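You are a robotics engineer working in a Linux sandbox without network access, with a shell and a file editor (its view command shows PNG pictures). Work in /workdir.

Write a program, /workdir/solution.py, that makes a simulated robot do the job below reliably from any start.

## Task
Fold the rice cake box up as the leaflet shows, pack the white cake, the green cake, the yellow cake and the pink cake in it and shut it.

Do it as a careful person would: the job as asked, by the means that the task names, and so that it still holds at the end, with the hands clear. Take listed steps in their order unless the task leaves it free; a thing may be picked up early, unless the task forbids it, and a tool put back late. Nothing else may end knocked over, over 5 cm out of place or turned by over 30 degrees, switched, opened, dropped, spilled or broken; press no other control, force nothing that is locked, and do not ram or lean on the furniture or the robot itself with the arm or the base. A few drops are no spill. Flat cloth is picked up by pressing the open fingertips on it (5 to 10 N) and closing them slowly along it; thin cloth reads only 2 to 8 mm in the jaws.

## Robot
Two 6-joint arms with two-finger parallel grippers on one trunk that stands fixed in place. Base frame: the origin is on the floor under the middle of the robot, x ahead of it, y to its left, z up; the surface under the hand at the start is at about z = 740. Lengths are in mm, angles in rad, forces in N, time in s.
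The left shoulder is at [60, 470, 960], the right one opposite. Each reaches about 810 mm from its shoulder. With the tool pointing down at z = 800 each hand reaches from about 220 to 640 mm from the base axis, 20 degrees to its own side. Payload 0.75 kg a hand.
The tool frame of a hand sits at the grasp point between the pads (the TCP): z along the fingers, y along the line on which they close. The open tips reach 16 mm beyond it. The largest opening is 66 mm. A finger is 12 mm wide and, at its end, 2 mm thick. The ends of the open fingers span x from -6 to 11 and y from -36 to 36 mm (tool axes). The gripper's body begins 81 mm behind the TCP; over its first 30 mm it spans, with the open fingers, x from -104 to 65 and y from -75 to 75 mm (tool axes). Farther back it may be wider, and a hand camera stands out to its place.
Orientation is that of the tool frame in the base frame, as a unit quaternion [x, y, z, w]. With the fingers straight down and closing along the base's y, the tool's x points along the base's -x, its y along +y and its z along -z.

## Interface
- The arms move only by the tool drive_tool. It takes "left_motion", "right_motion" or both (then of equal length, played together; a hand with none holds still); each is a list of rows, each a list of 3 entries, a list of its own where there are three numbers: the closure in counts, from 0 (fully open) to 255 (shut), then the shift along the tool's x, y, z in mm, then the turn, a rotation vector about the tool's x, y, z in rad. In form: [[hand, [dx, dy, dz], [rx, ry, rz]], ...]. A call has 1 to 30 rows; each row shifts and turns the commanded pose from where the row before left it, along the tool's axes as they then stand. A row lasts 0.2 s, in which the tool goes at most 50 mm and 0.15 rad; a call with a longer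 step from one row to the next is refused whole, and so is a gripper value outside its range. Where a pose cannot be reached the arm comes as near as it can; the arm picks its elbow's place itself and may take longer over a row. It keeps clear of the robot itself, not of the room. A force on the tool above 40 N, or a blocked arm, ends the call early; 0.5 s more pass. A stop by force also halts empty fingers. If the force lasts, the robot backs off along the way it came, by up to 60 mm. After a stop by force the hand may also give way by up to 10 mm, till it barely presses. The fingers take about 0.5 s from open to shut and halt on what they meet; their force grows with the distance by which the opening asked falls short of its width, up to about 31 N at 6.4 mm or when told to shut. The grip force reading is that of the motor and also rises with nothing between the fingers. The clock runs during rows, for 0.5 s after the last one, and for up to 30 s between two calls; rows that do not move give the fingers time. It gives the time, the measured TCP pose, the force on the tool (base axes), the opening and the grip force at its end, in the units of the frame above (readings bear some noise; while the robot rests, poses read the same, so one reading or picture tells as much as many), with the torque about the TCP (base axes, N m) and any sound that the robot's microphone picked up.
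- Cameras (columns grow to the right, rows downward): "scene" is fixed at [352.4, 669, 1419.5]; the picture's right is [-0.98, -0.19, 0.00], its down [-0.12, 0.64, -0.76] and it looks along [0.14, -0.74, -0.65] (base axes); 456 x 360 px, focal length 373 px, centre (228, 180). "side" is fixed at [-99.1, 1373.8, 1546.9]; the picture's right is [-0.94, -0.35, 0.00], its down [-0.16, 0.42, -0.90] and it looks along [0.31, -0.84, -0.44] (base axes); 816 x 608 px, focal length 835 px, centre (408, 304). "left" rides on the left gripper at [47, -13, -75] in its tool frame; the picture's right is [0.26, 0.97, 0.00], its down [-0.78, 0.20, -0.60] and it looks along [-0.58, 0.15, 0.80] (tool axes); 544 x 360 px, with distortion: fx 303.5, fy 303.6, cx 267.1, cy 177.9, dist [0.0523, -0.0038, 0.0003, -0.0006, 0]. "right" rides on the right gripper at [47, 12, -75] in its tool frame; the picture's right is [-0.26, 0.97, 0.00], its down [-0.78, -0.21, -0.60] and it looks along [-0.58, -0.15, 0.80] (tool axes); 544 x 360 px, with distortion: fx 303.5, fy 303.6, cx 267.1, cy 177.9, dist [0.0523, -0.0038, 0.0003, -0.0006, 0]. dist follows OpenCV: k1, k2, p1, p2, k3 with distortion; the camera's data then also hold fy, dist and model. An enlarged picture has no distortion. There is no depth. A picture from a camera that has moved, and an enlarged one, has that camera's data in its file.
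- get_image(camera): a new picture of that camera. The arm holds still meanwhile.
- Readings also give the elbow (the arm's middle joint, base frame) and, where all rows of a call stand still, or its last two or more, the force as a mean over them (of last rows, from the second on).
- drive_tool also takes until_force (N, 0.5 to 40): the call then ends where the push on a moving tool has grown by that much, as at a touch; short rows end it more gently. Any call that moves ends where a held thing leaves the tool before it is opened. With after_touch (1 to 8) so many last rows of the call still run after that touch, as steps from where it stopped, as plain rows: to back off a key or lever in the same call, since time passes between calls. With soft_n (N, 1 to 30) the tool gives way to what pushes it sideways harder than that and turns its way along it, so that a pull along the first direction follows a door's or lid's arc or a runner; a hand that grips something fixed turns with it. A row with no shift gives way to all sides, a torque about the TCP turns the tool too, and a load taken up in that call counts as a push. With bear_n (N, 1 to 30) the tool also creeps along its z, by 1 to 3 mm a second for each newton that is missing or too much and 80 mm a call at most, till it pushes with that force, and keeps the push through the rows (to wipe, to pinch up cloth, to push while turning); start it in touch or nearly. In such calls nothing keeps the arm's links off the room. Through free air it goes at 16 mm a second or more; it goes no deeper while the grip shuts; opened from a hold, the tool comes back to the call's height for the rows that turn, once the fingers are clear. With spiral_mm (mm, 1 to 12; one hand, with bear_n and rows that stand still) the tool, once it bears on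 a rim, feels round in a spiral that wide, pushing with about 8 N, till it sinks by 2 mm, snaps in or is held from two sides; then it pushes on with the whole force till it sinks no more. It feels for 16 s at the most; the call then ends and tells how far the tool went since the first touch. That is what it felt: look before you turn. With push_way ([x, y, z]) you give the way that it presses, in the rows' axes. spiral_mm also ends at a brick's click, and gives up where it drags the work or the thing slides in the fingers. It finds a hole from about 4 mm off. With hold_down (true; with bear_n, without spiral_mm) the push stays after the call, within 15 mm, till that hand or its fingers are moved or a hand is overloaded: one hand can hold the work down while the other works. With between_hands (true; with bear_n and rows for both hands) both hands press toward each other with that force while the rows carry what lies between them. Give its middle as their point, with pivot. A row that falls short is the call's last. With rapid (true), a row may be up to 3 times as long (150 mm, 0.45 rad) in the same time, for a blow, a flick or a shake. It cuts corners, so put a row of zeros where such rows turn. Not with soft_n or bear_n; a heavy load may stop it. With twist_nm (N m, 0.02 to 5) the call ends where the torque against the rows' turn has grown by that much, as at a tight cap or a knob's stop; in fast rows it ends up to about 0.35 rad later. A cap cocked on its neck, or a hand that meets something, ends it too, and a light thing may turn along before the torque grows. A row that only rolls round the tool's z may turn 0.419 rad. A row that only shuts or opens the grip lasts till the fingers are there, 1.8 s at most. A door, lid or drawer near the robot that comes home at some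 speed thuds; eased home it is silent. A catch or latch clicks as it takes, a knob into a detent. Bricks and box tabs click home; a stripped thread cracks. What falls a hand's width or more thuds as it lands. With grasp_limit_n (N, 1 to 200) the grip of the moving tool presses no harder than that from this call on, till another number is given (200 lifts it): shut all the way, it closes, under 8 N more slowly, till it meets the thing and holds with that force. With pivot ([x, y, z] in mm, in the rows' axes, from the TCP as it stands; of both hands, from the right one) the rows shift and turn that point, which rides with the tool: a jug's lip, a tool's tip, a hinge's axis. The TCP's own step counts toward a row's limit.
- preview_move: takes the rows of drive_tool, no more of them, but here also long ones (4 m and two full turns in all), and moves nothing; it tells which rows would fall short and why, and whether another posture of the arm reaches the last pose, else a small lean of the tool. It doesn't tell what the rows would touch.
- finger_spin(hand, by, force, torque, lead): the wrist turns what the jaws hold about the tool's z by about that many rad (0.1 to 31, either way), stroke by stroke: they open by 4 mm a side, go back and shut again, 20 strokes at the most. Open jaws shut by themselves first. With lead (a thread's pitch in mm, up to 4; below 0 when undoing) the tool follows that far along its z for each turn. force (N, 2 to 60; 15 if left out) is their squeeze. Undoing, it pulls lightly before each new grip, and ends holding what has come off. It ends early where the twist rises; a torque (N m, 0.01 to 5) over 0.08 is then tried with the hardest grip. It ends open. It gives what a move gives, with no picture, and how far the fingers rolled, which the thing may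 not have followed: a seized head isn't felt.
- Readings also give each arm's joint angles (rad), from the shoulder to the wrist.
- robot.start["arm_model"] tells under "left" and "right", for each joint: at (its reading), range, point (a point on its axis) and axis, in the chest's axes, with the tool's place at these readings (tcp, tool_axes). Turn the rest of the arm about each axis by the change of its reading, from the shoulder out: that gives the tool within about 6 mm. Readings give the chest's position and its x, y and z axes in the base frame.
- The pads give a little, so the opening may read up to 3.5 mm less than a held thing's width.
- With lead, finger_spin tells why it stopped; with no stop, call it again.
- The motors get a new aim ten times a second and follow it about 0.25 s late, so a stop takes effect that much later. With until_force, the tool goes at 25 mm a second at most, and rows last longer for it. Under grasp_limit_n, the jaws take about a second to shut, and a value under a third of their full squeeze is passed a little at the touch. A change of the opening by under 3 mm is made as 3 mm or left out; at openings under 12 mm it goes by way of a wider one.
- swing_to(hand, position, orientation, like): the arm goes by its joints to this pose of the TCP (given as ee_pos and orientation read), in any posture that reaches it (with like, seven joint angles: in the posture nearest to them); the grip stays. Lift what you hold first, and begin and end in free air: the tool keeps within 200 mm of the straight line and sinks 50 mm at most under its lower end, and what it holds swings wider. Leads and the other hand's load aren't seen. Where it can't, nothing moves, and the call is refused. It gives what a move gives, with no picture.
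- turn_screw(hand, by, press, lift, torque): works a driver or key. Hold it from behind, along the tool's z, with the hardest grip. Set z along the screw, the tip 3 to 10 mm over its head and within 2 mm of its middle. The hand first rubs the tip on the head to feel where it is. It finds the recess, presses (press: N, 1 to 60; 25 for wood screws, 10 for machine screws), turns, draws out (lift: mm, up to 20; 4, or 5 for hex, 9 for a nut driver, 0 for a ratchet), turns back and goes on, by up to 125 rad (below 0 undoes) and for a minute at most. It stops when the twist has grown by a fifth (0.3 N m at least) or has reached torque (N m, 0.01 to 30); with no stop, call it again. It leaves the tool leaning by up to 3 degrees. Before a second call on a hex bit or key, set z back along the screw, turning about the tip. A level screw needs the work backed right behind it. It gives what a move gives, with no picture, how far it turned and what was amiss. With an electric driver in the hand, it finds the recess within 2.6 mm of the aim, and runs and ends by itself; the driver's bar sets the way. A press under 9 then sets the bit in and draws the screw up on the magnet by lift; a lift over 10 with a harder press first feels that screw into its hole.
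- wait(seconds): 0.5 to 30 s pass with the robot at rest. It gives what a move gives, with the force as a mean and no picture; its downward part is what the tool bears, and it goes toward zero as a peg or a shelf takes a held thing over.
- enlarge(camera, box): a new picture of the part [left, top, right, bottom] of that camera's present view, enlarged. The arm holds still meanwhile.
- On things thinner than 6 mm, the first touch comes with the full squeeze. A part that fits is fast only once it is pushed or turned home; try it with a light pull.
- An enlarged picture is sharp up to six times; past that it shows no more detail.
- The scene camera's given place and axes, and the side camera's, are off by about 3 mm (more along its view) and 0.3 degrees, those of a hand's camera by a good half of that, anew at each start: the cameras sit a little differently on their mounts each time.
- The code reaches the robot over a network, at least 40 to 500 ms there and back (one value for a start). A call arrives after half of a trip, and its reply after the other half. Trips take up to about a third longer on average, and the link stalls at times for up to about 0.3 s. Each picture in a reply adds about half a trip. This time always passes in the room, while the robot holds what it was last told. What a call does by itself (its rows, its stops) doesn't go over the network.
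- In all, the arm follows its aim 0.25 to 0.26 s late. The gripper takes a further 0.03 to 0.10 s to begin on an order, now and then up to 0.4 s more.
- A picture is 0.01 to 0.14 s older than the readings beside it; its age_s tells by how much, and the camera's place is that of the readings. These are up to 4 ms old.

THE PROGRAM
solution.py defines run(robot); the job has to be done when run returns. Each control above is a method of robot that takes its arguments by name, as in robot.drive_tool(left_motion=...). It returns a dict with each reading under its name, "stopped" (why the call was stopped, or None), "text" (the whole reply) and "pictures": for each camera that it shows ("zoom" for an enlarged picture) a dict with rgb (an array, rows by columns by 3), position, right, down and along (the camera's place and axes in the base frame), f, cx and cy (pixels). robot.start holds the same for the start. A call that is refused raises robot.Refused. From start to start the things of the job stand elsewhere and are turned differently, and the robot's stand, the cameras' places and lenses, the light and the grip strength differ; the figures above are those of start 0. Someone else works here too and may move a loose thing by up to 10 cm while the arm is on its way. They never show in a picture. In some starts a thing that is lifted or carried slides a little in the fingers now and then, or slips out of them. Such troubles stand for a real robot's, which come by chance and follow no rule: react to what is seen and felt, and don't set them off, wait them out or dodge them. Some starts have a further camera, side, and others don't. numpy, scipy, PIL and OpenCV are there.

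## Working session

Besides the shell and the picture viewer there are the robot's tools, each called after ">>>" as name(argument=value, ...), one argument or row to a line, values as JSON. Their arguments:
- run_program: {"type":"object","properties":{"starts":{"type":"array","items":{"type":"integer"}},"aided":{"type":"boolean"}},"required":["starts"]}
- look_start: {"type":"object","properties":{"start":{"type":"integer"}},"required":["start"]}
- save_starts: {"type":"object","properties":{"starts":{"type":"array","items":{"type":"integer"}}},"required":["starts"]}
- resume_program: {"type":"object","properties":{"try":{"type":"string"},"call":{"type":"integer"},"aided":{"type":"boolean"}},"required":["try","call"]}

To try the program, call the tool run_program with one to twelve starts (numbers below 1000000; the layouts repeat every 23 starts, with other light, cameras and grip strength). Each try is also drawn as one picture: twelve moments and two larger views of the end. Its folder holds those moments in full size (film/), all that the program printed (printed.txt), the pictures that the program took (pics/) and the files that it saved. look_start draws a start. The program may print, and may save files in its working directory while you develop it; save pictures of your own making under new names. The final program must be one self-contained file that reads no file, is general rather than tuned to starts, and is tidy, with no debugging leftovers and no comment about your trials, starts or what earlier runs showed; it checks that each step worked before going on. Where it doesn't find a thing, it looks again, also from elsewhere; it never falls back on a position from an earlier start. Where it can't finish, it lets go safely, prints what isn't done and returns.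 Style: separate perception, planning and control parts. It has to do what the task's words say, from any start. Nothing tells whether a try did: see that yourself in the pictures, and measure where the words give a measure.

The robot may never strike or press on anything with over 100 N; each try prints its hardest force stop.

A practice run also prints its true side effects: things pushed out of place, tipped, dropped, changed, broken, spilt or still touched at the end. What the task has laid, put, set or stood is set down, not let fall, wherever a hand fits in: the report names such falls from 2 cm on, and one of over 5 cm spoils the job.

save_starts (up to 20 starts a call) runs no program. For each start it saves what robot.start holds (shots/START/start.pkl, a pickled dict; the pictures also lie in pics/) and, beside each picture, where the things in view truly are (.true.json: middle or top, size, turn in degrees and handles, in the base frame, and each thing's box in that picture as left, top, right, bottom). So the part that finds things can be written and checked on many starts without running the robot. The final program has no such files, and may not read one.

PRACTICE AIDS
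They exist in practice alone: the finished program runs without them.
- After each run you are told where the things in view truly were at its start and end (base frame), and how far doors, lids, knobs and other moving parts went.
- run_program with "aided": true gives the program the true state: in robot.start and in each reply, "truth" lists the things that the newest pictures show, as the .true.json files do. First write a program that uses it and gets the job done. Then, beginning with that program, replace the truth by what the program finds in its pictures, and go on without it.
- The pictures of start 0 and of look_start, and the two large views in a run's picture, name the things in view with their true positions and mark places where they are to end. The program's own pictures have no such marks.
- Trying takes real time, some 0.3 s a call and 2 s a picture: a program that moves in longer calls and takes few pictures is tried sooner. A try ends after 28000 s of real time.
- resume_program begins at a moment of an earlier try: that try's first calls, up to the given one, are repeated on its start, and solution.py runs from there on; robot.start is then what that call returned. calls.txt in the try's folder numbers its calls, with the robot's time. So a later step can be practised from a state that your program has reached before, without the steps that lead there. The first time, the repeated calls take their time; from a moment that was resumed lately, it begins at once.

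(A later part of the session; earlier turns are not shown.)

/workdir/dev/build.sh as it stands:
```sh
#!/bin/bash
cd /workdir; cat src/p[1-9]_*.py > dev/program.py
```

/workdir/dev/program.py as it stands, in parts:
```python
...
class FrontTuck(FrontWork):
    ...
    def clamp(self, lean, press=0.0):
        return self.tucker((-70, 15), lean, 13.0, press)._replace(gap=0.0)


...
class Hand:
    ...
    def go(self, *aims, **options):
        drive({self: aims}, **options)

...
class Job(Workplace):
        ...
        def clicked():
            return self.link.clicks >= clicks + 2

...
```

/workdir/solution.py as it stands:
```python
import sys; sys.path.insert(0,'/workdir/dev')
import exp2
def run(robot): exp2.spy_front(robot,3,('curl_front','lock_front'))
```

```bash
cd /workdir; cat src/p4_control.py; grep -n "class FrontCurl" -A125 src/p3_planning.py
```

```text
# ======================================================================================
# Control
# ======================================================================================

STIFFNESS = vec(43, 265, 227, 10, 37, 10) * 1000
FRICTION = vec(5, 11, 10, 4, 3, 6) / 1000
FULL_SQUEEZE, FIRM, SHOULDER = 200, 11.0, 1
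Servo = namedtuple("Servo", "q lead command gap load")


class Stopped(Exception):
    """A move that ended early."""


class OutOfReach(Stopped):
    """A move that the arm could not follow all the way."""


class Link:
    """The robot's controls and its latest readings."""

    def __init__(self, robot):
        self.robot, self.reading, self.clicks = robot, robot.start, 0

    def call(self, name, **arguments):
        try:
            reply = getattr(self.robot, name)(**arguments)
        except self.robot.Refused as refusal:
            raise Stopped(refusal) from refusal
        if "left_ee_pos" in reply:
            self.reading = reply
        self.clicks += sum(line.count("click") for line in reply["text"].splitlines() if line.startswith("heard"))
        return reply

    def joints(self, hand):
        return np.array(self.reading[hand + "_joint angles"])[JOINTS]

    def pose(self, hand):
        return frame(Rotation.from_quat(self.reading[hand + "_orientation"]).as_matrix(), self.reading[hand + "_ee_pos"])


def capped(v, length):
    return v * min(1, length / (np.linalg.norm(v) + 1e-9))


def between(a, b, share):
    R = a.R @ rotation(rotvec_of(a.R.T @ b.R) * share)
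    return Aim(a.tip + (b.tip - a.tip) * share, R, a.gap + (b.gap - a.gap) * share, a.load + (b.load - a.load) * share)


class Hand:
    """One arm. Its aims are given in the frame of its work and hold for where the tool truly is.

    The joints are soft, so the command leads the aim by the joints' friction, their sag, and as
    much as they yield under the load that the aim asks for. In a firm press the shoulder's friction
    is not led, as that would make the press swing.
    """

    def __init__(self, name, link, tracker):
        self.name, self.link, self.tracker, self.arm = name, link, tracker, tracker.arms[name]
        self.frame, self.flip, self.sag = np.eye(4), 1, np.zeros(6)
        self.servo = self.at_rest(OPEN)

    def at_rest(self, gap):
        """The servo after a stop, when the measured pose has become the commanded one."""
        return Servo(self.link.joints(self.name), np.zeros(6), self.link.pose(self.name), gap, np.zeros(6))

    @property
    def gap(self):
        return self.link.reading[self.name + "_finger_gap"]

    @property
    def squeeze(self):
        return self.link.reading[self.name + "_grip_force"]

    @property
    def force(self):
        return np.array(self.link.reading[self.name + "_wrist_force"])

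    @property
    def tool(self):
        return self.tracker.tool(self.name, self.link.joints(self.name))

    def in_work(self, tool, gap, load=np.zeros(6)):
        return carried(Aim(apply(tool, TIP), flipped(tool[:3, :3], self.flip), gap, load), inverse(self.frame))

    @property
    def aim(self):
        return self.in_work(self.tracker.tool(self.name, self.servo.q), self.servo.gap, self.servo.load)

    def readings(self, aim, bend=None):
        tool = self.frame @ tool_of(aim, self.flip)
        return self.tracker.readings(self.name, tool, bend or (1 if self.servo.q[4] >= 0 else -1))

    def rows_for(self, a, b, step, spin, ramp):
        """How many rows it takes from one aim to the next."""
        joints = np.abs(self.readings(b) - self.readings(a)).max()
        return int(np.ceil(max(np.linalg.norm(b.tip - a.tip) / step, np.linalg.norm(rotvec_of(a.R.T @ b.R)) / spin,
                               np.linalg.norm((b.load - a.load)[:3]) / ramp, min(8, joints / 0.22), 1) - 1e-3))

    def row(self, servo, aim, steady):
        """The row that takes the servo on to this aim, and the servo after it."""
        q, load = self.readings(aim), carried(aim, self.frame).load
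        lead = servo.lead if steady else np.clip(servo.lead + 3 * (q - servo.q), -FRICTION, FRICTION)
        if -load[2] > FIRM:
            lead = lead * (np.arange(6) != SHOULDER)
        tool, points, directions = self.arm.chain(q + self.tracker.state[Tracker.OFFSET[self.name]])
        torque = np.cross(directions, apply(tool, TIP) - points) @ load[:3] + directions @ load[3:]
        move = inverse(servo.command) @ self.arm.forward(q + lead - self.sag + torque / STIFFNESS)
        shift, spin = capped(move[:3, 3], 49.5), capped(rotvec_of(move[:3, :3]), 0.149)
        closure = int(round(np.clip(255 * (1 - aim.gap / OPEN), 0, 255)))
        return ([closure, shift.tolist(), spin.tolist()],
                Servo(q, lead, servo.command @ frame(rotation(spin), shift), aim.gap, load))

    def go(self, *aims, **options):
        drive({self: aims}, **options)

    def ask(self, gap):
        """Makes the next move ask for this opening from its first row on."""
        self.servo = self.servo._replace(gap=gap)

    def grip(self, gap, rows=3, **options):
        self.ask(gap)
        self.go(self.aim, hold=rows - 1, **options)

    def closes_on(self, width):
        """Shuts the fingers gently; tells whether something this wide is between them."""
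        self.grip(0.0, 8, grasp_limit_n=3)
        return abs(self.gap - width) < 6

    def pinch(self, way_in):
        """Comes down round a standing panel and takes it."""
        self.go(way_in[-2], learn=0.8)
        self.go(way_in[-1], step=15, learn=0.6)
        self.grip(0.0, grasp_limit_n=FULL_SQUEEZE)

    def release(self, gap=40.0, distance=60.0):
        """Stops pressing, lets go, and draws the fingers back along themselves."""
        self.servo = self.servo._replace(load=np.zeros(6))
        self.grip(max(gap, self.servo.gap), 2)
        self.go(backed(self.aim, distance), learn=0.6, grasp_limit_n=FULL_SQUEEZE)

    def lay_down(self, aim):
        """Lowers what the hand holds to this aim, lets go of it, and draws the fingers back along themselves."""
        self.go(aim, step=5, laden=True)
        self.grip(self.gap + 7)
        self.go(backed(self.aim, 20), backed(self.aim, 85), step=15, learn=0.6)

    def drag(self, path):
        """Bears on the card under the fingertips and takes it along the path."""
        pulls = 3.5 * unit(np.diff([aim.tip for aim in path], axis=0))
        self.go(*path[:1] * 7, *[aim._replace(load=np.r_[pull, 0, 0, 0]) for aim, pull in zip(path[1:], pulls)],
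                step=21, ramp=8, hold=1, bear_n=8)
        self.servo = self.at_rest(self.servo.gap)

    def swing(self, q):
        tool = self.arm.forward(q)
        self.link.call("swing_to", hand=self.name, position=tool[:3, 3].tolist(), like=np.insert(q, 2, 0).tolist(),
                       orientation=Rotation.from_matrix(tool[:3, :3]).as_quat().tolist())
        self.servo = self.at_rest(self.servo.gap)


def subdivide(paths, step, spin, ramp):
    """The paths in rows of equal count, no row going or turning or pressing on by more than is given."""
    rows, last = {hand: [] for hand in paths}, {hand: hand.aim for hand in paths}
    for aims in zip(*paths.values()):
        aims = dict(zip(paths, aims))
        count = max(hand.rows_for(last[hand], aim, step, spin, ramp) for hand, aim in aims.items())
        for hand, aim in aims.items():
            rows[hand] += [between(last[hand], aim, (i + 1) / count) for i in range(count)]
        last = aims
    return rows


def drive(paths, step=30.0, spin=0.12, ramp=2.5, hold=0, learn=0.0, steady=False, laden=False, **options):
    """Takes one hand or both through their aims; raises Stopped where they are kept from it.

    learn is the share of the joints' final error that counts as sag from then on. The card leaving
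    the fingers ends the move only if it is laden.
    """
    pending = {hand: aims + aims[-1:] * hold for hand, aims in subdivide(paths, step, spin, ramp).items()}
    link = next(iter(paths)).link
    while all(pending.values()):
        motions = {}
        for hand, aims in pending.items():
            rows = motions[hand.name + "_motion"] = []
            for aim in aims[:30]:
                row, hand.servo = hand.row(hand.servo, aim, steady)
                rows.append(row)
        reply = link.call("drive_tool", **motions, **options)
        done, stop = len(rows), reply["stopped"] or ("out of reach" if "out of reach" in reply["text"] else None)
        if stop:
            for hand in paths:
                hand.servo = hand.at_rest(hand.servo.gap if "held thing left" in stop else min(hand.gap, hand.servo.gap))
            row = re.search(r"row (\d+)", stop)
            if laden or "held thing left" not in stop or not row:
                raise Stopped(stop) if reply["stopped"] else OutOfReach(stop)
            done = max(int(row.group(1)) - 1, 1)
        pending = {hand: aims[done:] for hand, aims in pending.items()}
    for hand in paths:
        hand.sag = np.clip(hand.sag + learn * (link.joints(hand.name) - hand.servo.q), -0.08, 0.08)


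class Stroke:
    """Plays a Straddle. The squeeze is kept up by asking for a narrower opening at every push."""

    NARROWER = 3.3

    def __init__(self, hand, way, ease):
        self.hand, self.way, self.lean, self.ask = hand, way, way.level, OPEN
        self.wanted = self.press = max(16.0, (28.0 if way.angle < 45 else 23.0) - ease)

    def seat(self):
        hand, way = self.hand, self.way
        if way.hooked:
            span = way.span
            hand.go(shifted(way.hook(way.HOOK, OPEN, way.lift + 10), way.wide), learn=0.8)
            hand.go(shifted(way.hook(way.HOOK, OPEN, 5), way.wide), step=12, learn=0.8)
            hand.go(shifted(way.hook(way.HOOK, OPEN), way.wide / 2), way.hook(way.HOOK, span + 6), step=4, hold=1)
            hand.ask(span)
            hand.go(*[way.hook(lean, span + more)._replace(gap=span) for lean, more in ((10, 4), (7, 1), (3, 0))],
                    step=4, grasp_limit_n=7)
        else:
            span = OPEN
            hand.go(way.over(way.lift + way.edge + 10), learn=0.8)
            hand.go(way.over(max(way.edge - 12, 8)), shifted(way.aim(way.level, span, span), 8 * UP), step=15, learn=0.8)
        hand.go(way.aim(way.level, span, span), way.aim(way.level, span, span, self.press), step=4, ramp=5)

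    def push(self, lean, span, ask, squeeze, share=1.0, wait=1, **options):
        self.lean, self.ask = lean, ask
        self.hand.ask(ask)
        aim = self.way.aim(lean, span, ask, self.press, share)
        self.hand.go(*[self.hand.aim] * wait, aim, spin=0.149, ramp=12, grasp_limit_n=squeeze, **options)

    def follow(self, lean, span, squeeze):
        """A push on a panel that gives way freely: arm and fingers move in step."""
        self.lean, self.ask, start = lean, span, self.hand.aim
        aim = self.way.aim(lean, span, span, self.press)
        self.hand.go(*[between(start, aim, share) for share in (1 / 3, 2 / 3, 1)], ramp=12, grasp_limit_n=squeeze)

    def regulate(self, most):
        change = np.clip(min(most, self.wanted) - self.hand.force[2], -6, 2)
        self.press = np.clip(self.press + change, FIRM + 1, self.wanted + 2)

    def pry(self):
        """Lifts the edge of a panel that lies on the table; gives the fold reached."""
        hand, span = self.hand, self.way.span
        self.ask = span - 5
        for count, lean in enumerate((-4, -3, -2.2, -1.5)):
            self.push(lean, span + 1, self.ask - self.NARROWER, 7, wait=0, hold=2 if count else 4, steady=True)
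            if hand.gap < span + 1.5:
                break
        for count, lean in enumerate((12, 22, 30, 38)):
            self.regulate(np.interp(lean, (15, 36), (27, 22)))
            gap = hand.gap
            self.push(lean, gap - 0.7, self.ask - self.NARROWER, 7, wait=2 if count else 0)
            if hand.squeeze < 1.5 and hand.gap < gap - 3.5:
                return lean + 4.0
        return 50.0

    def fold(self, target):
        """Folds a raised panel over towards the standing finger; gives the fold reached."""
        hand, way = self.hand, self.way
        most = next((lean for lean in range(26, 38) if way.limit(lean) >= target + 6), 38)
        goal = way.gap_at(min(target, way.limit(most)), most)
        self.push(way.level, way.span - (3 if way.angle > 40 else 0), way.span - 7, 7, wait=0, hold=3)
        first, stalls = hand.gap, 0
        for _ in range(14):
            gap = hand.gap
            slack, ask = gap - self.ask < 2.5, max(goal - 1.5, min(self.ask - self.NARROWER, gap - 10))
            self.regulate(20)
            lean, squeeze = min(most, self.lean + 9), 7 if gap > first - 16 else 13
            if slack:
                self.follow(lean, ask, squeeze)
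            else:
                self.push(lean, gap - 2, ask, squeeze)
            stalls = stalls + 1 if self.lean >= most and gap - hand.gap < 1.5 else 0
            if self.lean >= most and (hand.gap < goal + 0.5 or stalls >= 2):
                break
        if way.depth > 36 and 115 < way.fold_at(hand.gap, self.lean) < target - 6:
            self.bear_down(target)
        return way.fold_at(hand.gap, self.lean)

    def bear_down(self, target):
        """Rolls the load from the standing finger over to the one that lies on the panel."""
        hand, way = self.hand, self.way
        for lean, share in zip(np.linspace(self.lean, 20, 4)[1:], (0.2, -0.5, -1.0)):
            self.push(lean, hand.gap - 1, max(way.gap_at(target, 20) - 2, hand.gap - 7), 13, share, hold=1)

    def leave(self):
        """Lets the panel spring back while the standing finger still holds the box, then comes away."""
        hand, way = self.hand, self.way
        hand.ask(hand.gap)
        hand.go(way.aim(self.lean, OPEN, OPEN, min(self.press, 18)), step=6, ramp=12, grasp_limit_n=FULL_SQUEEZE)
        path = [shifted(way.aim(lean, OPEN, OPEN), 6 * UP) for lean in np.linspace(self.lean, 0, 6)]
        hand.go(*path, way.over(way.lift + way.crease.width + 24), spin=0.149, ramp=20)
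234:class FrontCurl(FrontWork):
235-    """The front finger slips under the panels' edge while the box is tilted, and goes round their creases."""
236-
237-    SAG, HOOK = 7.0, 33.0
238-    sweep = np.array([(u, v, z) for u, z in ((-181, 50), (-172, 85)) for v in (-82, 82)], float)
239-
240-    def __init__(self, angles):
241-        self.way_in = self.WALL.way_in(angles["left side"])
242-        self.tilt = np.clip((80 - front_edge(angles)[1]) / 4, 0, 20)
243-        edge = front_edge({**angles, "front": angles["front"] - self.SAG * self.tilt / 20}, self.tilt)
244-        slope = np.clip(angles["front"] + angles["top"] + angles["inner"] + self.tilt, 54, 90)
245-        points = [edge + 14 * ray(slope - 90) + along * ray(slope) for along in (22, -12, -38)]
246-        self.hooking = [self.lifter(point, self.HOOK, OPEN) for point in points]
247-        self.curling = self.round_creases(np.degrees(np.arctan2(points[-1][1], self.FOOT[0] - points[-1][0])) + 6)
248-        self.leaving = [self.lifter(point) for point in ((-46, 64), (-58, 76), (-76, 86), (-100, 96), (-110, 125))]
249-        self.keys = {"left": self.way_in + [self.hold(0), self.hold(self.tilt)],
250-                     "right": self.hooking + self.curling[::-4] + self.leaving[4:]}
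251-
252-    def lifter(self, point, lean=24.0, gap=46.0):
253-        return self.jaws(point, lean, gap, -1, np.interp(point[0], (-150, -50), (17, 38)), -65)
254-
255-    def round_creases(self, beyond):
256-        """The path round the three creases, one after the other, from this angle on."""
257-        rising = [(38, 86, 31, 62), (50, 83, 28, 56), (60, 80, 26, 50), (70, 77), (78, 77), (86, 77), (94, 77)]
258-        over = [(120, 35, 0), (132, 41, 0), (144, 45, 1), (156, 46, 2), (168, 45, 4), (178, 43, 6)]
259-        return ([self.lifter(self.FOOT + r * ray(a), *hand) for a, r, *hand in rising if a > beyond]
260-                + [self.lifter(self.TOP + r * ray(a))._replace(load=pressing(press)) for a, r, press in over])
261-
262-
263-class FrontTuck(FrontWork):
264-    """The back finger pushes the curled panels over and down; then the jaws clamp the double wall."""
265-
266-    def __init__(self, angles):
267-        self.way_in = self.WALL.way_in(angles["left side"])
268-        stages = (((-145, 118), 22, 26), ((-145, 72), 22, 26), ((-110, 74), 23, 42), ((-82, 77), 25, 54),
269-                  ((-58, 75), 25, 60), ((-44, 64), 25, 62))
270-        self.entering = [self.tucker(*stage) for stage in stages] + [self.tucking(180, 22, 0, slack=7)]
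271-        self.keys = {"left": self.way_in + [self.hold(0)],
272-                     "right": [*self.entering[:3], self.entering[4], self.clamp(0), backed(self.clamp(-2), 70)]}
273-
274-    def tucker(self, point, lean, gap, press=0.0):
275-        return self.jaws(point + vec(3, 0), lean, gap, 1, 21, -45)._replace(load=pressing(press))
276-
277-    def tucking(self, angle, lean, press, slack=2):
278-        """The back finger on the inner wall at this angle, the front finger just outside the front wall."""
279-        point = self.INNER + 39 * ray(angle) + CARD / 2 * ray(angle - 90)
280-        return self.tucker(point, lean, (point[0] + 83.3 + slack) / cosd(lean), press)
281-
282-    def clamp(self, lean, press=0.0):
283-        return self.tucker((-70, 15), lean, 13.0, press)._replace(gap=0.0)
284-
285-
286-class TipBack(Way):
287-    """A hand takes the front wall and tips the empty box onto its back, which creases the back wall."""
288-
289-    WALL = CREASES["front"]
290-
291-    @classmethod
292-    def ways(cls, angles):
293-        return [cls(hand) for hand in HANDS]
294-
295-    def __init__(self, hand):
296-        self.way_in = self.WALL.way_in(90)
297-        self.keys = {hand: self.way_in + [self.aim(angle) for angle in (25, 50, 75, 97)]}
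298-
299-    def aim(self, angle, press=0.0):
300-        tipped = about(turn(V, max(angle - 92, 0)), vec(130.7, 0, 0)) @ about(turn(V, min(angle, 92)), vec(81.5, 0, 1.5))
301-        return carried(self.WALL.pinch(90, 26, 0.0), tipped)._replace(load=pressing(press))
302-
303-
304-class Slide(Way):
305-    """A hand moves the box along a route: by a wall, or else by pressing the base, which does not turn it."""
306-
307-    @staticmethod
308-    def walls(angles):
309-        if front_is_up(angles):
310-            return ["front"]
311-        return [wall for wall in ("left side", "right side") if angles[wall] >= 70]
312-
313-    @classmethod
314-    def ways(cls, moves, angles):
315-        return [cls(hand, wall, angles, moves) for hand in HANDS for wall in cls.walls(angles) or [None]]
316-
317-    def __init__(self, hand, wall, angles, moves):
318-        self.wall, on_base = wall, Aim(vec(10, 0, CARD), axes(-UP, V))
319-        self.way_in = CREASES[wall].way_in(angles[wall]) if wall else [shifted(on_base, z * UP) for z in (80, 12, 0)]
320-        self.keys = {hand: self.way_in + [carried(self.way_in[-1], move) for move in moves]
321-                     + [carried(self.way_in[0], moves[-1])]}
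322-
323-
324-GRIP_HEIGHT = 13.0
325-SLOTS = np.array([(38, 34.5), (-24, 34.5), (38, -34.5), (-24, -34.5)])
326-
327-
328-def nearest_slot(place):
329-    return int(np.linalg.norm(SLOTS - place, axis=1).argmin())
330-
331-
332-def free_slot(taken):
333-    """The next slot that is empty, moved away from any of the cakes at these places that crowds it."""
334-    slot = np.delete(SLOTS, [nearest_slot(place) for place in taken], axis=0)[0]
335-    for place in taken:
336-        apart, wanted = slot - place, SLOTS[0] - SLOTS[3]
337-        axis = int(np.argmax(np.abs(apart) / wanted))
338-        slot[axis] += np.sign(apart[axis]) * max(0, wanted[axis] - 2 - abs(apart[axis]))
339-    return np.clip(slot, (-33, -45), (45, 45))
340-
341-
342-def cake_grip(centre, yaw, pitch):
343-    """Open jaws round a cake whose underside has this middle, leaning forward by pitch."""
344-    ahead = vec(cosd(yaw), sind(yaw), 0)
345-    return Aim(centre + GRIP_HEIGHT * UP, axes(ahead * sind(pitch) - UP * cosd(pitch), np.cross(UP, ahead)))
346-
347-
348-class Pick(Way):
349-    """A hand takes a cake by two opposite faces; the aims are in the cake's frame."""
350-
351-    flips = bends = (1,)
352-    PITCHES = 6, 13, 20, 27, 34, 41
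353-
354-    def __init__(self, hand, yaw, pitch):
355-        self.hand, self.pitch, self.grip = hand, pitch, cake_grip(np.zeros(3), yaw, pitch)
356-        self.keys = {hand: [backed(self.grip, 70), self.grip, shifted(self.grip, 50 * UP)]}
357-
358-
359-class Place(Way):
```

```bash
cd /workdir; cat dev/harness.py; cat e.sh
```

```text
"""wraps the program with logs, overlays and stage pickles"""
import os
for k in('OMP_NUM_THREADS','OPENBLAS_NUM_THREADS'): os.environ[k]='1'
import sys,pickle,glob,time,traceback,types
sys.path.insert(0,'/workdir/dev')
import numpy as np, cv2
cv2.setNumThreads(1)
import program as P
from program import *
LOG=None;S=types.SimpleNamespace(job=None,truth={},fresh=set())
def fmt(x):
    if isinstance(x,np.ndarray): return '['+' '.join(f'{v:.1f}' if abs(v)<30 else f'{v:.0f}' for v in x.ravel())+']'
    if isinstance(x,(float,np.floating)): return f'{x:.1f}'
    return str(x)
def log(*a):
    global LOG
    LOG=LOG or open('log.txt','a');print(getattr(S.job.link,'count',0) if S.job else 0,*map(fmt,a),file=LOG,flush=True)
SHORT={'front':'F','top':'T','inner':'I','back':'B','lid':'L','flap':'Fl','left side':'sL','right side':'sR','left front ear':'feL','right front ear':'feR','left back ear':'beL','right back ear':'beR','left wing':'wL','right wing':'wR'}
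TRUTH={'front':'front wall','top':'wall top','inner':'inner wall','back':'back wall','flap':'lid flap','left wing':'left lid wing','right wing':'right lid wing'}
def true_angles(): return {n:S.truth['rice cake box '+TRUTH.get(n,n)]['now'] for n in HINGES if 'rice cake box '+TRUTH.get(n,n) in S.truth}
def wrapm(cls,name):
    def deco(f):
        old=getattr(cls,name);setattr(cls,name,lambda *a,**k:f(old,*a,**k))
    return deco
@wrapm(Link,'call')
def _(old,s,name,**k):
    r=old(s,name,**k);s.count=getattr(s,'count',0)+1
    t=r.get('truth')
    if name in('drive_tool','swing_to'): S.fresh=set()
    elif t:
        for x in (t['things'] if isinstance(t,dict) else t): S.truth[x['name']]=x;S.fresh.add(x['name'])
    if r.get('stopped'): log('STOP',r['stopped'][:150],[np.round(r[h+'_wrist_force']).tolist() for h in HANDS])
    for line in r['text'].split('\n'):
        if 'heard' in line or 'short' in line or 'reach' in line: log('  >>',line[:200])
    if name=='swing_to': log('swing',k['hand'],np.degrees(k['like']).round(),np.degrees(s.joints(k['hand'])).round())
    return r
@wrapm(Picture,'__init__')
def _(old,s,name,data,q=None):
    old(s,name,data,q);s.rgb=data['rgb'];s.n=getattr(S.job.link,'count',0) if S.job else 0
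def overlay(pic,frames,tag=''):
    im=np.ascontiguousarray(pic.rgb[...,::-1]).copy();e=silhouette(pic.eye,frames)
    for p,t in zip(pic.project(e.point),e.on_table):
        if pic.covers(p,0): cv2.circle(im,(int(p[0]*16),int(p[1]*16)),12,(0,0,255) if t else (255,0,0),-1,cv2.LINE_AA,4)
    cv2.imwrite(f'v{pic.n:04d}_{pic.name}{tag}.jpg',im)
@wrapm(Tracker,'fit')
def _(old,s,*a,**k):
    f=old(s,*a,**k);S.fits.append(f'{f.agree:.0f}/{f.seen:.0f}');return f
S.fits=[]
def state_text(tr):
    ta=true_angles();a=tr.angles;b=S.truth.get('rice cake box');p=place_of(tr.box);s=fmt(p)
    if b and 'rice cake box' in S.fresh:
        d=p-vec(*b['centre'][:2],b['yaw']+90);d[2]=(d[2]+180)%360-180;s+=' err'+fmt(d.round())+(f" tilt{b['tilt']}" if b['tilt'] else '')
    for n in HINGES:
        t=ta.get(n) if 'rice cake box '+TRUTH.get(n,n) in S.fresh else None
        if abs(a[n])>1.5 or abs(t or 0)>1.5:
            old=S.shown.get(n)
            if old is None or abs(old-a[n])>2.5 or (t is not None and abs(t-a[n])>3):
                s+=f' {SHORT[n]}={a[n]:.0f}'+('' if t is None else f'({t:.0f})');S.shown[n]=a[n]
    return s
S.shown={}
@wrapm(Eyes,'track')
def _(old,s,pictures,guesses=({},)):
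    S.fits=[];ok=old(s,pictures,guesses)
    for p in pictures: overlay(p,s.tracker.frames,'' if ok else '_X')
    log('look' if ok else 'LOST',''.join(p.name[:1] if p.name in HANDS else p.name[:2].upper() for p in pictures),','.join(S.fits),state_text(s.tracker));return ok
@wrapm(Eyes,'find_cake')
def _(old,s,name,pictures,centre,reach,floor_at):
    c=old(s,name,pictures,centre,reach,floor_at);t=S.truth.get(name+' cake')
    log('cake',name,len(pictures),reach,'none' if c is None else f'{c.x:.0f} {c.y:.0f} y{c.yaw:.0f} f{c.floor-740:.0f} s{c.score:.2f}',
        '' if not t else f"true {t['centre']} {t['yaw']} t{t['tilt']}" if c is None else f"err {c.x-t['centre'][0]:.0f} {c.y-t['centre'][1]:.0f} {c.floor+15-t['centre'][2]:.0f} y{(c.yaw-t['yaw']+45)%90-45:.0f} t{t['tilt']}");return c
@wrapm(Planner,'route')
def _(old,s,*agenda):
    t=time.process_time();r=old(s,*agenda);log('route',r[0],'->',r[-1],len(r),f'{time.process_time()-t:.0f}s');return r
@wrapm(Workplace,'reach_for')
def _(old,s,plan,names):
    log('reach',type(plan.way).__name__,f'm={plan.margin:.0f}',' '.join(f'{h[0]}{p.flip:+d}{p.bend:+d}' for h,p in plan.postures.items()));ok=old(s,plan,names)
    if not ok: log('NOT AS PLANNED')
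    return ok
def fingers(h):
    T=inverse(h.frame)@h.tool;return f'A/B {fmt(apply(T,[0,-h.flip*h.gap/2,16]))} {fmt(apply(T,[0,h.flip*h.gap/2,16]))} gap {h.gap} F {fmt(h.frame[:3,:3].T@h.force)} q {np.degrees(h.link.joints(h.name)).round().astype(int).tolist()}'
@wrapm(Stroke,'seat')
def _(old,s):
    old(s);s.trace=[];log('seated',f'{s.way.angle:.0f} d={s.way.depth:.0f} lift={s.way.lift:.0f}'+' HOOK'*bool(s.way.hooked),fingers(s.hand))
@wrapm(Stroke,'push')
def _(old,s,*a,**k):
    old(s,*a,**k);s.trace.append(f'{s.lean:.0f}:{s.hand.gap:.0f}/{s.hand.squeeze:.0f}/{s.hand.force[2]:.0f}')
@wrapm(Stroke,'follow')
def _(old,s,*a,**k):
    old(s,*a,**k);s.trace.append(f'{s.lean:.0f}={s.hand.gap:.0f}/{s.hand.squeeze:.0f}/{s.hand.force[2]:.0f}')
for _n in('pry','fold'):
    @wrapm(Stroke,_n)
    def _(old,s,*a,_n=_n):
        r=old(s,*a);log(_n,f'{r:.0f}',' '.join(s.trace));return r
@wrapm(Hand,'grip')
def _(old,s,gap,*a,**k):
    old(s,gap,*a,**k)
    if gap==0: log('gripped',s.name[0],fingers(s),s.squeeze)
def room_picture(job):
    h=job.room.heights;im=cv2.applyColorMap(np.clip(h*1.2,0,255).astype('u1'),cv2.COLORMAP_JET);im[h==0]=0
    im=cv2.resize(im,None,fx=4,fy=4,interpolation=cv2.INTER_NEAREST)
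    for p in edge_points(job.tracker.frames): cv2.circle(im,(int((p[1]+705)*.4),int((p[0]+5)*.4)),0,(255,255,255),-1)
    for c in job.cakes.values(): cv2.circle(im,(int((c.y+705)*.4),int((c.x+5)*.4)),10,(0,255,255),1)
    cv2.imwrite('room.png',im[::-1,::-1])
def save(job,number):
    robot,reading,agenda=job.link.robot,job.link.reading,job.agenda;job.link.robot=None;job.agenda=[];job.link.reading={k:v for k,v in reading.items() if k!='pictures'}
    keep=job.room.cells,job.room.distance,job.eyes.fixed;job.room.cells=job.room.distance=None
    job.eyes.fixed={n:Picture.__new__(Picture) for n in keep[2]}
    for n,p in keep[2].items(): job.eyes.fixed[n].__dict__={k:v for k,v in p.__dict__.items() if k not in('rgb','colour')}
    pickle.dump((job,number),open(f"stage{number:02d}_c{getattr(job.link,'count',0)}_t{S.time:.1f}.pkl",'wb'))
    job.link.robot,job.link.reading,job.agenda=robot,reading,agenda;job.room.cells,job.room.distance,job.eyes.fixed=keep
def load(path,robot=None):
    job,number=pickle.load(open(path,'rb'));job.link.robot=robot;job.room.cells=Room().cells
    job.__dict__.setdefault("packed",{});job.tracker.__dict__.setdefault("fast",set());job.room.measure(job.loose_cakes());S.job=job;return job,number
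def run(robot,until=99,stage=None,at=None):
    if stage:
        job,first=load(glob.glob('/workdir/runs/'+stage)[0],robot);first=at or first
    else: job,first=Job(robot),0
    S.job=job;steps=job.steps();t0=time.process_time()
    for number,(what,step,_) in list(enumerate(steps))[first:until]:
        S.time=job.link.reading['time_s'];log('=====',number,what,f't={S.time:.0f} cpu={time.process_time()-t0:.0f}')
        if number: save(job,number)
        job.agenda=[task for _,_,task in steps[number:] if task]
        def logged():
            try: step()
            except (Failure,Stopped) as trouble: log('TROUBLE',trouble);raise
        try:
            trouble=job.carry_out(logged)
            if trouble: log('GIVEN UP',trouble);print('GIVEN UP at',number,trouble);return
        except Exception:
            log(traceback.format_exc());print('CRASH at',number,traceback.format_exc().splitlines()[-1]);return
        if number==0: room_picture(job)
    S.time=job.link.reading['time_s'];save(job,number+1);log('END',f't={S.time:.0f} cpu={time.process_time()-t0:.0f}');print('END')
@wrapm(Hand,'release')
def _(old,s,*a,**k):
    if getattr(S,'verbose',False): log('  release',s.name[0],fingers(s))
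    return old(s,*a,**k)
#!/bin/bash
# edits from stdin
cd /workdir/dev; (echo "from ed import *"; cat) | PYTHONPATH=. python3 - && ./build.sh && python3 -m py_compile program.py && echo edited
```

```bash
cd /workdir; cp -r src src_ctx15; ./e.sh <<'E'
sub(p5,'''            for lean, press in ((-3, 6), (-5, 9), (-7, 10)):
                right.go(way.clamp(8), spin=0.05, hold=1)
                right.go(way.clamp(lean, press), spin=0.05, hold=1)
                if clicked():
''','''            for lean, press in ((-3, 6), (-5, 9), (-7, 10), (-7, 14)):
                with suppress(OutOfReach):
                    right.go(way.clamp(8), spin=0.05, hold=1)
                    right.go(way.clamp(lean, press), spin=0.05, hold=1)
                if clicked():
''')
E
cp dev/program.py solution.py; head -30 solution.py
```

```text
edited
"""Folds the rice cake box, packs the four cakes into it and shuts the lid.

Lengths are in mm, forces in N and angles in degrees, except joint angles, which are in rad.
The box frame has u towards the lid, v to the left of that and z up from the table.

Parts: models of the box and the arms, perception, planning, control, and the job itself.
"""
import itertools
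import re
from collections import namedtuple
from contextlib import suppress
from functools import partial

import cv2
import numpy as np
from scipy import ndimage
from scipy.spatial import cKDTree
from scipy.spatial.transform import Rotation

TABLE = 740.0
HANDS = ("left", "right")
CAKES = ("white", "green", "yellow", "pink")
CAKE_SIZE = (49.0, 49.0, 30.0)
BOARD_THICKNESS = 12.0


class Failure(Exception):
    """A step that cannot be done."""
```

>>> run_program(
  starts=[104,105,106,107,108,109,110,111,112,113,114,122],
)

```text
start 104: the program ran to its end; ended at 1459 s after 878 calls; force stops 2, the hardest at 40 N; side effects: none; picture: runs/092_start104/film.png
truly, at the start (base frame, mm): rice cake box middle [446.0, 266.0, 741.0], turned -16.0 degrees; white cake middle [464.0, -113.0, 767.0], turned 93.0 degrees; rice cake box inside top [447.0, 268.0, 743.0], turned -16.0 degrees; green cake middle [455.0, -18.0, 767.0], turned 101.0 degrees; yellow cake middle [368.0, -122.0, 767.0], turned 89.0 degrees; pink cake middle [360.0, -26.0, 767.0], turned 97.0 degrees; cake board middle [412.0, -70.0, 746.0], turned 95.0 degrees; rice cake box left side middle [339.0, 296.0, 741.0], turned to 0.0 degrees (shut 90.0, open 0.0); rice cake box back wall middle [475.0, 369.0, 741.0], turned to -0.0 degrees (shut 90.0, open 0.0); rice cake box front wall middle [418.0, 164.0, 741.0], turned to -0.0 degrees (shut 90.0, open 0.0); rice cake box right side middle [553.0, 236.0, 741.0], turned to 0.0 degrees (shut 90.0, open 0.0); rice cake box wall top middle [410.0, 137.0, 741.0], turned to -0.0 degrees (shut 90.0, open 0.0); rice cake box left back ear middle [368.0, 398.0, 741.0], turned to 0.0 degrees (shut 90.0, open 0.0); rice cake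 box left front ear middle [311.0, 193.0, 741.0], turned to -0.0 degrees (shut 90.0, open 0.0); rice cake box inner wall middle [403.0, 111.0, 741.0], turned to -0.0 degrees (shut 90.0, open 0.0); rice cake box right back ear middle [582.0, 338.0, 741.0], turned to 0.0 degrees (shut 90.0, open 0.0)
truly, at the end (base frame, mm): rice cake box middle [339.0, 172.0, 741.0], turned -39.0 degrees; white cake middle [337.0, 223.0, 758.0], turned 138.0 degrees; rice cake box inside top [340.0, 173.0, 743.0], turned -39.0 degrees; green cake middle [295.0, 174.0, 758.0], turned 141.0 degrees; yellow cake middle [388.0, 175.0, 758.0], turned -130.0 degrees; pink cake middle [349.0, 131.0, 758.0], turned 52.0 degrees; rice cake box left back ear middle [343.0, 270.0, 766.0], turned to 89.4 degrees (shut 90.0, open 0.0); rice cake box left lid wing middle [280.0, 226.0, 769.0], turned to 94.4 degrees (shut 90.0, open 0.0); rice cake box left side middle [272.0, 226.0, 766.0], turned to 89.7 degrees (shut 90.0, open 0.0); rice cake box back wall middle [391.0, 236.0, 766.0], turned to 87.6 degrees (shut 90.0, open 0.0); rice cake box lid middle [344.0, 177.0, 788.0], turned to 94.6 degrees (shut 90.0, open 0.0); rice cake box right back ear middle [435.0, 195.0, 766.0], turned to 89.4 degrees (shut 90.0, open 0.0); cake board middle [412.0, -70.0, 746.0], turned 95.0 degrees; rice cake box left front ear middle [245.0, 147.0, 766.0], turned to 89.6 degrees (shut 90.0, open 0.0); rice cake box wall top middle [290.0, 111.0, 791.0], turned to 80.2 degrees (shut 90.0, open 0.0); rice cake box lid flap middle [295.0, 117.0, 765.0], turned to 85.2 degrees (shut 90.0, open 0.0)
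truly, parts that move: rice cake box left side turns from 90 (shut) to 0 (open) degrees: 0 at the start, -0.2 to 149 on the way, 89.7 at the end; rice cake box back wall turns from 90 (shut) to 0 (open) degrees: -0 at the start, -7.1 to 90.7 on the way, 87.6 at the end; rice cake box front wall turns from 90 (shut) to 0 (open) degrees: -0 at the start, -0 to 90.6 on the way, 89.5 at the end; rice cake box right side turns from 90 (shut) to 0 (open) degrees: 0 at the start, 0 to 144.1 on the way, 89.7 at the end; rice cake box wall top turns from 90 (shut) to 0 (open) degrees: -0 at the start, -0 to 97.5 on the way, 80.2 at the end; rice cake box left back ear turns from 90 (shut) to 0 (open) degrees: 0 at the start, -30.4 to 160.9 on the way, 89.4 at the end; rice cake box left front ear turns from 90 (shut) to 0 (open) degrees: -0 at the start, -29.6 to 158.9 on the way, 89.6 at the end; rice cake box inner wall turns from 90 (shut) to 0 (open) degrees: -0 at the start, -0.1 to 109.4 on the way, 98.8 at the end
The box is folded, packed and shut.

start 105: the program ran to its end; ended at 1403 s after 797 calls; force stops 1, the hardest at 40 N; side effects: none; picture: runs/092_start105/film.png
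truly, at the start (base frame, mm): rice cake box middle [324.0, 169.0, 741.0], turned -65.0 degrees; white cake middle [536.0, -114.0, 767.0], turned 179.0 degrees; rice cake box inside top [325.0, 169.0, 743.0], turned -65.0 degrees; green cake middle [440.0, -116.0, 767.0], turned -173.0 degrees; yellow cake middle [539.0, -210.0, 767.0], turned 175.0 degrees; pink cake middle [443.0, -212.0, 767.0], turned -177.0 degrees; rice cake box right side middle [370.0, 68.0, 741.0], turned to 0.0 degrees (shut 90.0, open 0.0); rice cake box front wall middle [227.0, 125.0, 741.0], turned to -0.0 degrees (shut 90.0, open 0.0); rice cake box right front ear middle [272.0, 23.0, 741.0], turned to -0.0 degrees (shut 90.0, open 0.0); rice cake box back wall middle [420.0, 213.0, 741.0], turned to -0.0 degrees (shut 90.0, open 0.0); rice cake box wall top middle [202.0, 113.0, 741.0], turned to -0.0 degrees (shut 90.0, open 0.0); rice cake box right back ear middle [466.0, 112.0, 741.0], turned to 0.0 degrees (shut 90.0, open 0.0); rice cake box left side middle [278.0, 270.0, 741.0], turned to 0.0 degrees (shut 90.0, open 0.0); rice cake box inner wall middle [177.0, 102.0, 741.0], turned to -0.0 degrees (shut 90.0, open 0.0); rice cake box left front ear middle [180.0, 225.0, 741.0], turned to -0.0 degrees (shut 90.0, open 0.0); rice cake box left back ear middle [374.0, 313.0, 741.0], turned to 0.0 degrees (shut 90.0, open 0.0)
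truly, at the end (base frame, mm): rice cake box middle [334.0, 112.0, 741.0], turned -25.0 degrees; white cake middle [319.0, 158.0, 758.0], turned -115.0 degrees; rice cake box inside top [335.0, 114.0, 743.0], turned -25.0 degrees; green cake middle [293.0, 102.0, 758.0], turned 154.0 degrees; yellow cake middle [384.0, 134.0, 758.0], turned -114.0 degrees; pink cake middle [353.0, 73.0, 758.0], turned -114.0 degrees; rice cake box left back ear middle [314.0, 208.0, 766.0], turned to 89.6 degrees (shut 90.0, open 0.0); rice cake box back wall middle [369.0, 186.0, 766.0], turned to 89.8 degrees (shut 90.0, open 0.0); rice cake box wall top middle [301.0, 41.0, 791.0], turned to 79.7 degrees (shut 90.0, open 0.0); rice cake box left lid wing middle [263.0, 149.0, 768.0], turned to 94.3 degrees (shut 90.0, open 0.0); rice cake box left side middle [256.0, 149.0, 766.0], turned to 89.5 degrees (shut 90.0, open 0.0); rice cake box right front ear middle [353.0, 17.0, 766.0], turned to 89.6 degrees (shut 90.0, open 0.0); rice cake box lid middle [337.0, 117.0, 787.0], turned to 92.6 degrees (shut 90.0, open 0.0); cake board middle [489.0, -163.0, 746.0], turned -179.0 degrees; rice cake box front wall middle [300.0, 38.0, 766.0], turned to 89.5 degrees (shut 90.0, open 0.0); rice cake box right back ear middle [421.0, 158.0, 766.0], turned to 89.6 degrees (shut 90.0, open 0.0)
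truly, parts that move: rice cake box right side turns from 90 (shut) to 0 (open) degrees: 0 at the start, -0.1 to 146.1 on the way, 89.5 at the end; rice cake box front wall turns from 90 (shut) to 0 (open) degrees: -0 at the start, -0.1 to 90.5 on the way, 89.5 at the end; rice cake box right front ear turns from 90 (shut) to 0 (open) degrees: -0 at the start, -27 to 160 on the way, 89.6 at the end; rice cake box back wall turns from 90 (shut) to 0 (open) degrees: -0 at the start, -12.1 to 90.5 on the way, 89.8 at the end; rice cake box wall top turns from 90 (shut) to 0 (open) degrees: -0 at the start, -0 to 97.6 on the way, 79.7 at the end; rice cake box right back ear turns from 90 (shut) to 0 (open) degrees: 0 at the start, -28 to 161.7 on the way, 89.6 at the end; rice cake box left side turns from 90 (shut) to 0 (open) degrees: 0 at the start, -0.3 to 149.6 on the way, 89.5 at the end; rice cake box inner wall turns from 90 (shut) to 0 (open) degrees: -0 at the start, -0 to 108.3 on the way, 99.3 at the end
The box is folded, packed and shut.

start 106: the program ran to its end; ended at 1709 s after 797 calls; force stops 2, the hardest at 40 N; side effects: none; picture: runs/092_start106/film.png
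truly, at the start (base frame, mm): rice cake box middle [295.0, 65.0, 741.0], turned -58.0 degrees; white cake middle [402.0, -223.0, 767.0], turned -157.0 degrees; rice cake box inside top [297.0, 66.0, 743.0], turned -58.0 degrees; green cake middle [315.0, -263.0, 767.0], turned -149.0 degrees; yellow cake middle [442.0, -310.0, 767.0], turned -161.0 degrees; pink cake middle [355.0, -351.0, 767.0], turned -153.0 degrees; cake board middle [379.0, -287.0, 746.0], turned -155.0 degrees; rice cake box right side middle [354.0, -30.0, 741.0], turned to 0.0 degrees (shut 90.0, open 0.0); rice cake box front wall middle [205.0, 9.0, 741.0], turned to -0.0 degrees (shut 90.0, open 0.0); rice cake box right front ear middle [262.0, -86.0, 741.0], turned to -0.0 degrees (shut 90.0, open 0.0); rice cake box wall top middle [181.0, -6.0, 741.0], turned to -0.0 degrees (shut 90.0, open 0.0); rice cake box inner wall middle [158.0, -20.0, 741.0], turned to -0.0 degrees (shut 90.0, open 0.0); rice cake box back wall middle [386.0, 121.0, 741.0], turned to -0.0 degrees (shut 90.0, open 0.0); rice cake box right back ear middle [444.0, 26.0, 741.0], turned to 0.0 degrees (shut 90.0, open 0.0); rice cake box left side middle [237.0, 160.0, 741.0], turned to 0.0 degrees (shut 90.0, open 0.0); rice cake box left front ear middle [145.0, 103.0, 741.0], turned to -0.0 degrees (shut 90.0, open 0.0)
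truly, at the end (base frame, mm): rice cake box middle [334.0, -28.0, 741.0], turned -38.0 degrees; white cake middle [330.0, 21.0, 758.0], turned -40.0 degrees; rice cake box inside top [335.0, -27.0, 743.0], turned -38.0 degrees; green cake middle [288.0, -32.0, 758.0], turned -39.0 degrees; yellow cake middle [385.0, -20.0, 758.0], turned -36.0 degrees; pink cake middle [346.0, -69.0, 758.0], turned -41.0 degrees; rice cake box wall top middle [286.0, -90.0, 791.0], turned to 80.7 degrees (shut 90.0, open 0.0); rice cake box right front ear middle [331.0, -125.0, 766.0], turned to 89.6 degrees (shut 90.0, open 0.0); rice cake box lid flap middle [291.0, -83.0, 773.0], turned to 87.9 degrees (shut 90.0, open 0.0); rice cake box front wall middle [284.0, -92.0, 766.0], turned to 89.5 degrees (shut 90.0, open 0.0); rice cake box inner wall middle [288.0, -87.0, 767.0], turned to 98.4 degrees (shut 90.0, open 0.0); rice cake box lid middle [339.0, -23.0, 792.0], turned to 91.6 degrees (shut 90.0, open 0.0); rice cake box right lid wing middle [399.0, -75.0, 773.0], turned to 95.9 degrees (shut 90.0, open 0.0); rice cake box left front ear middle [241.0, -54.0, 766.0], turned to 89.6 degrees (shut 90.0, open 0.0); cake board middle [379.0, -287.0, 746.0], turned -155.0 degrees; rice cake box right side middle [402.0, -82.0, 766.0], turned to 89.5 degrees (shut 90.0, open 0.0)
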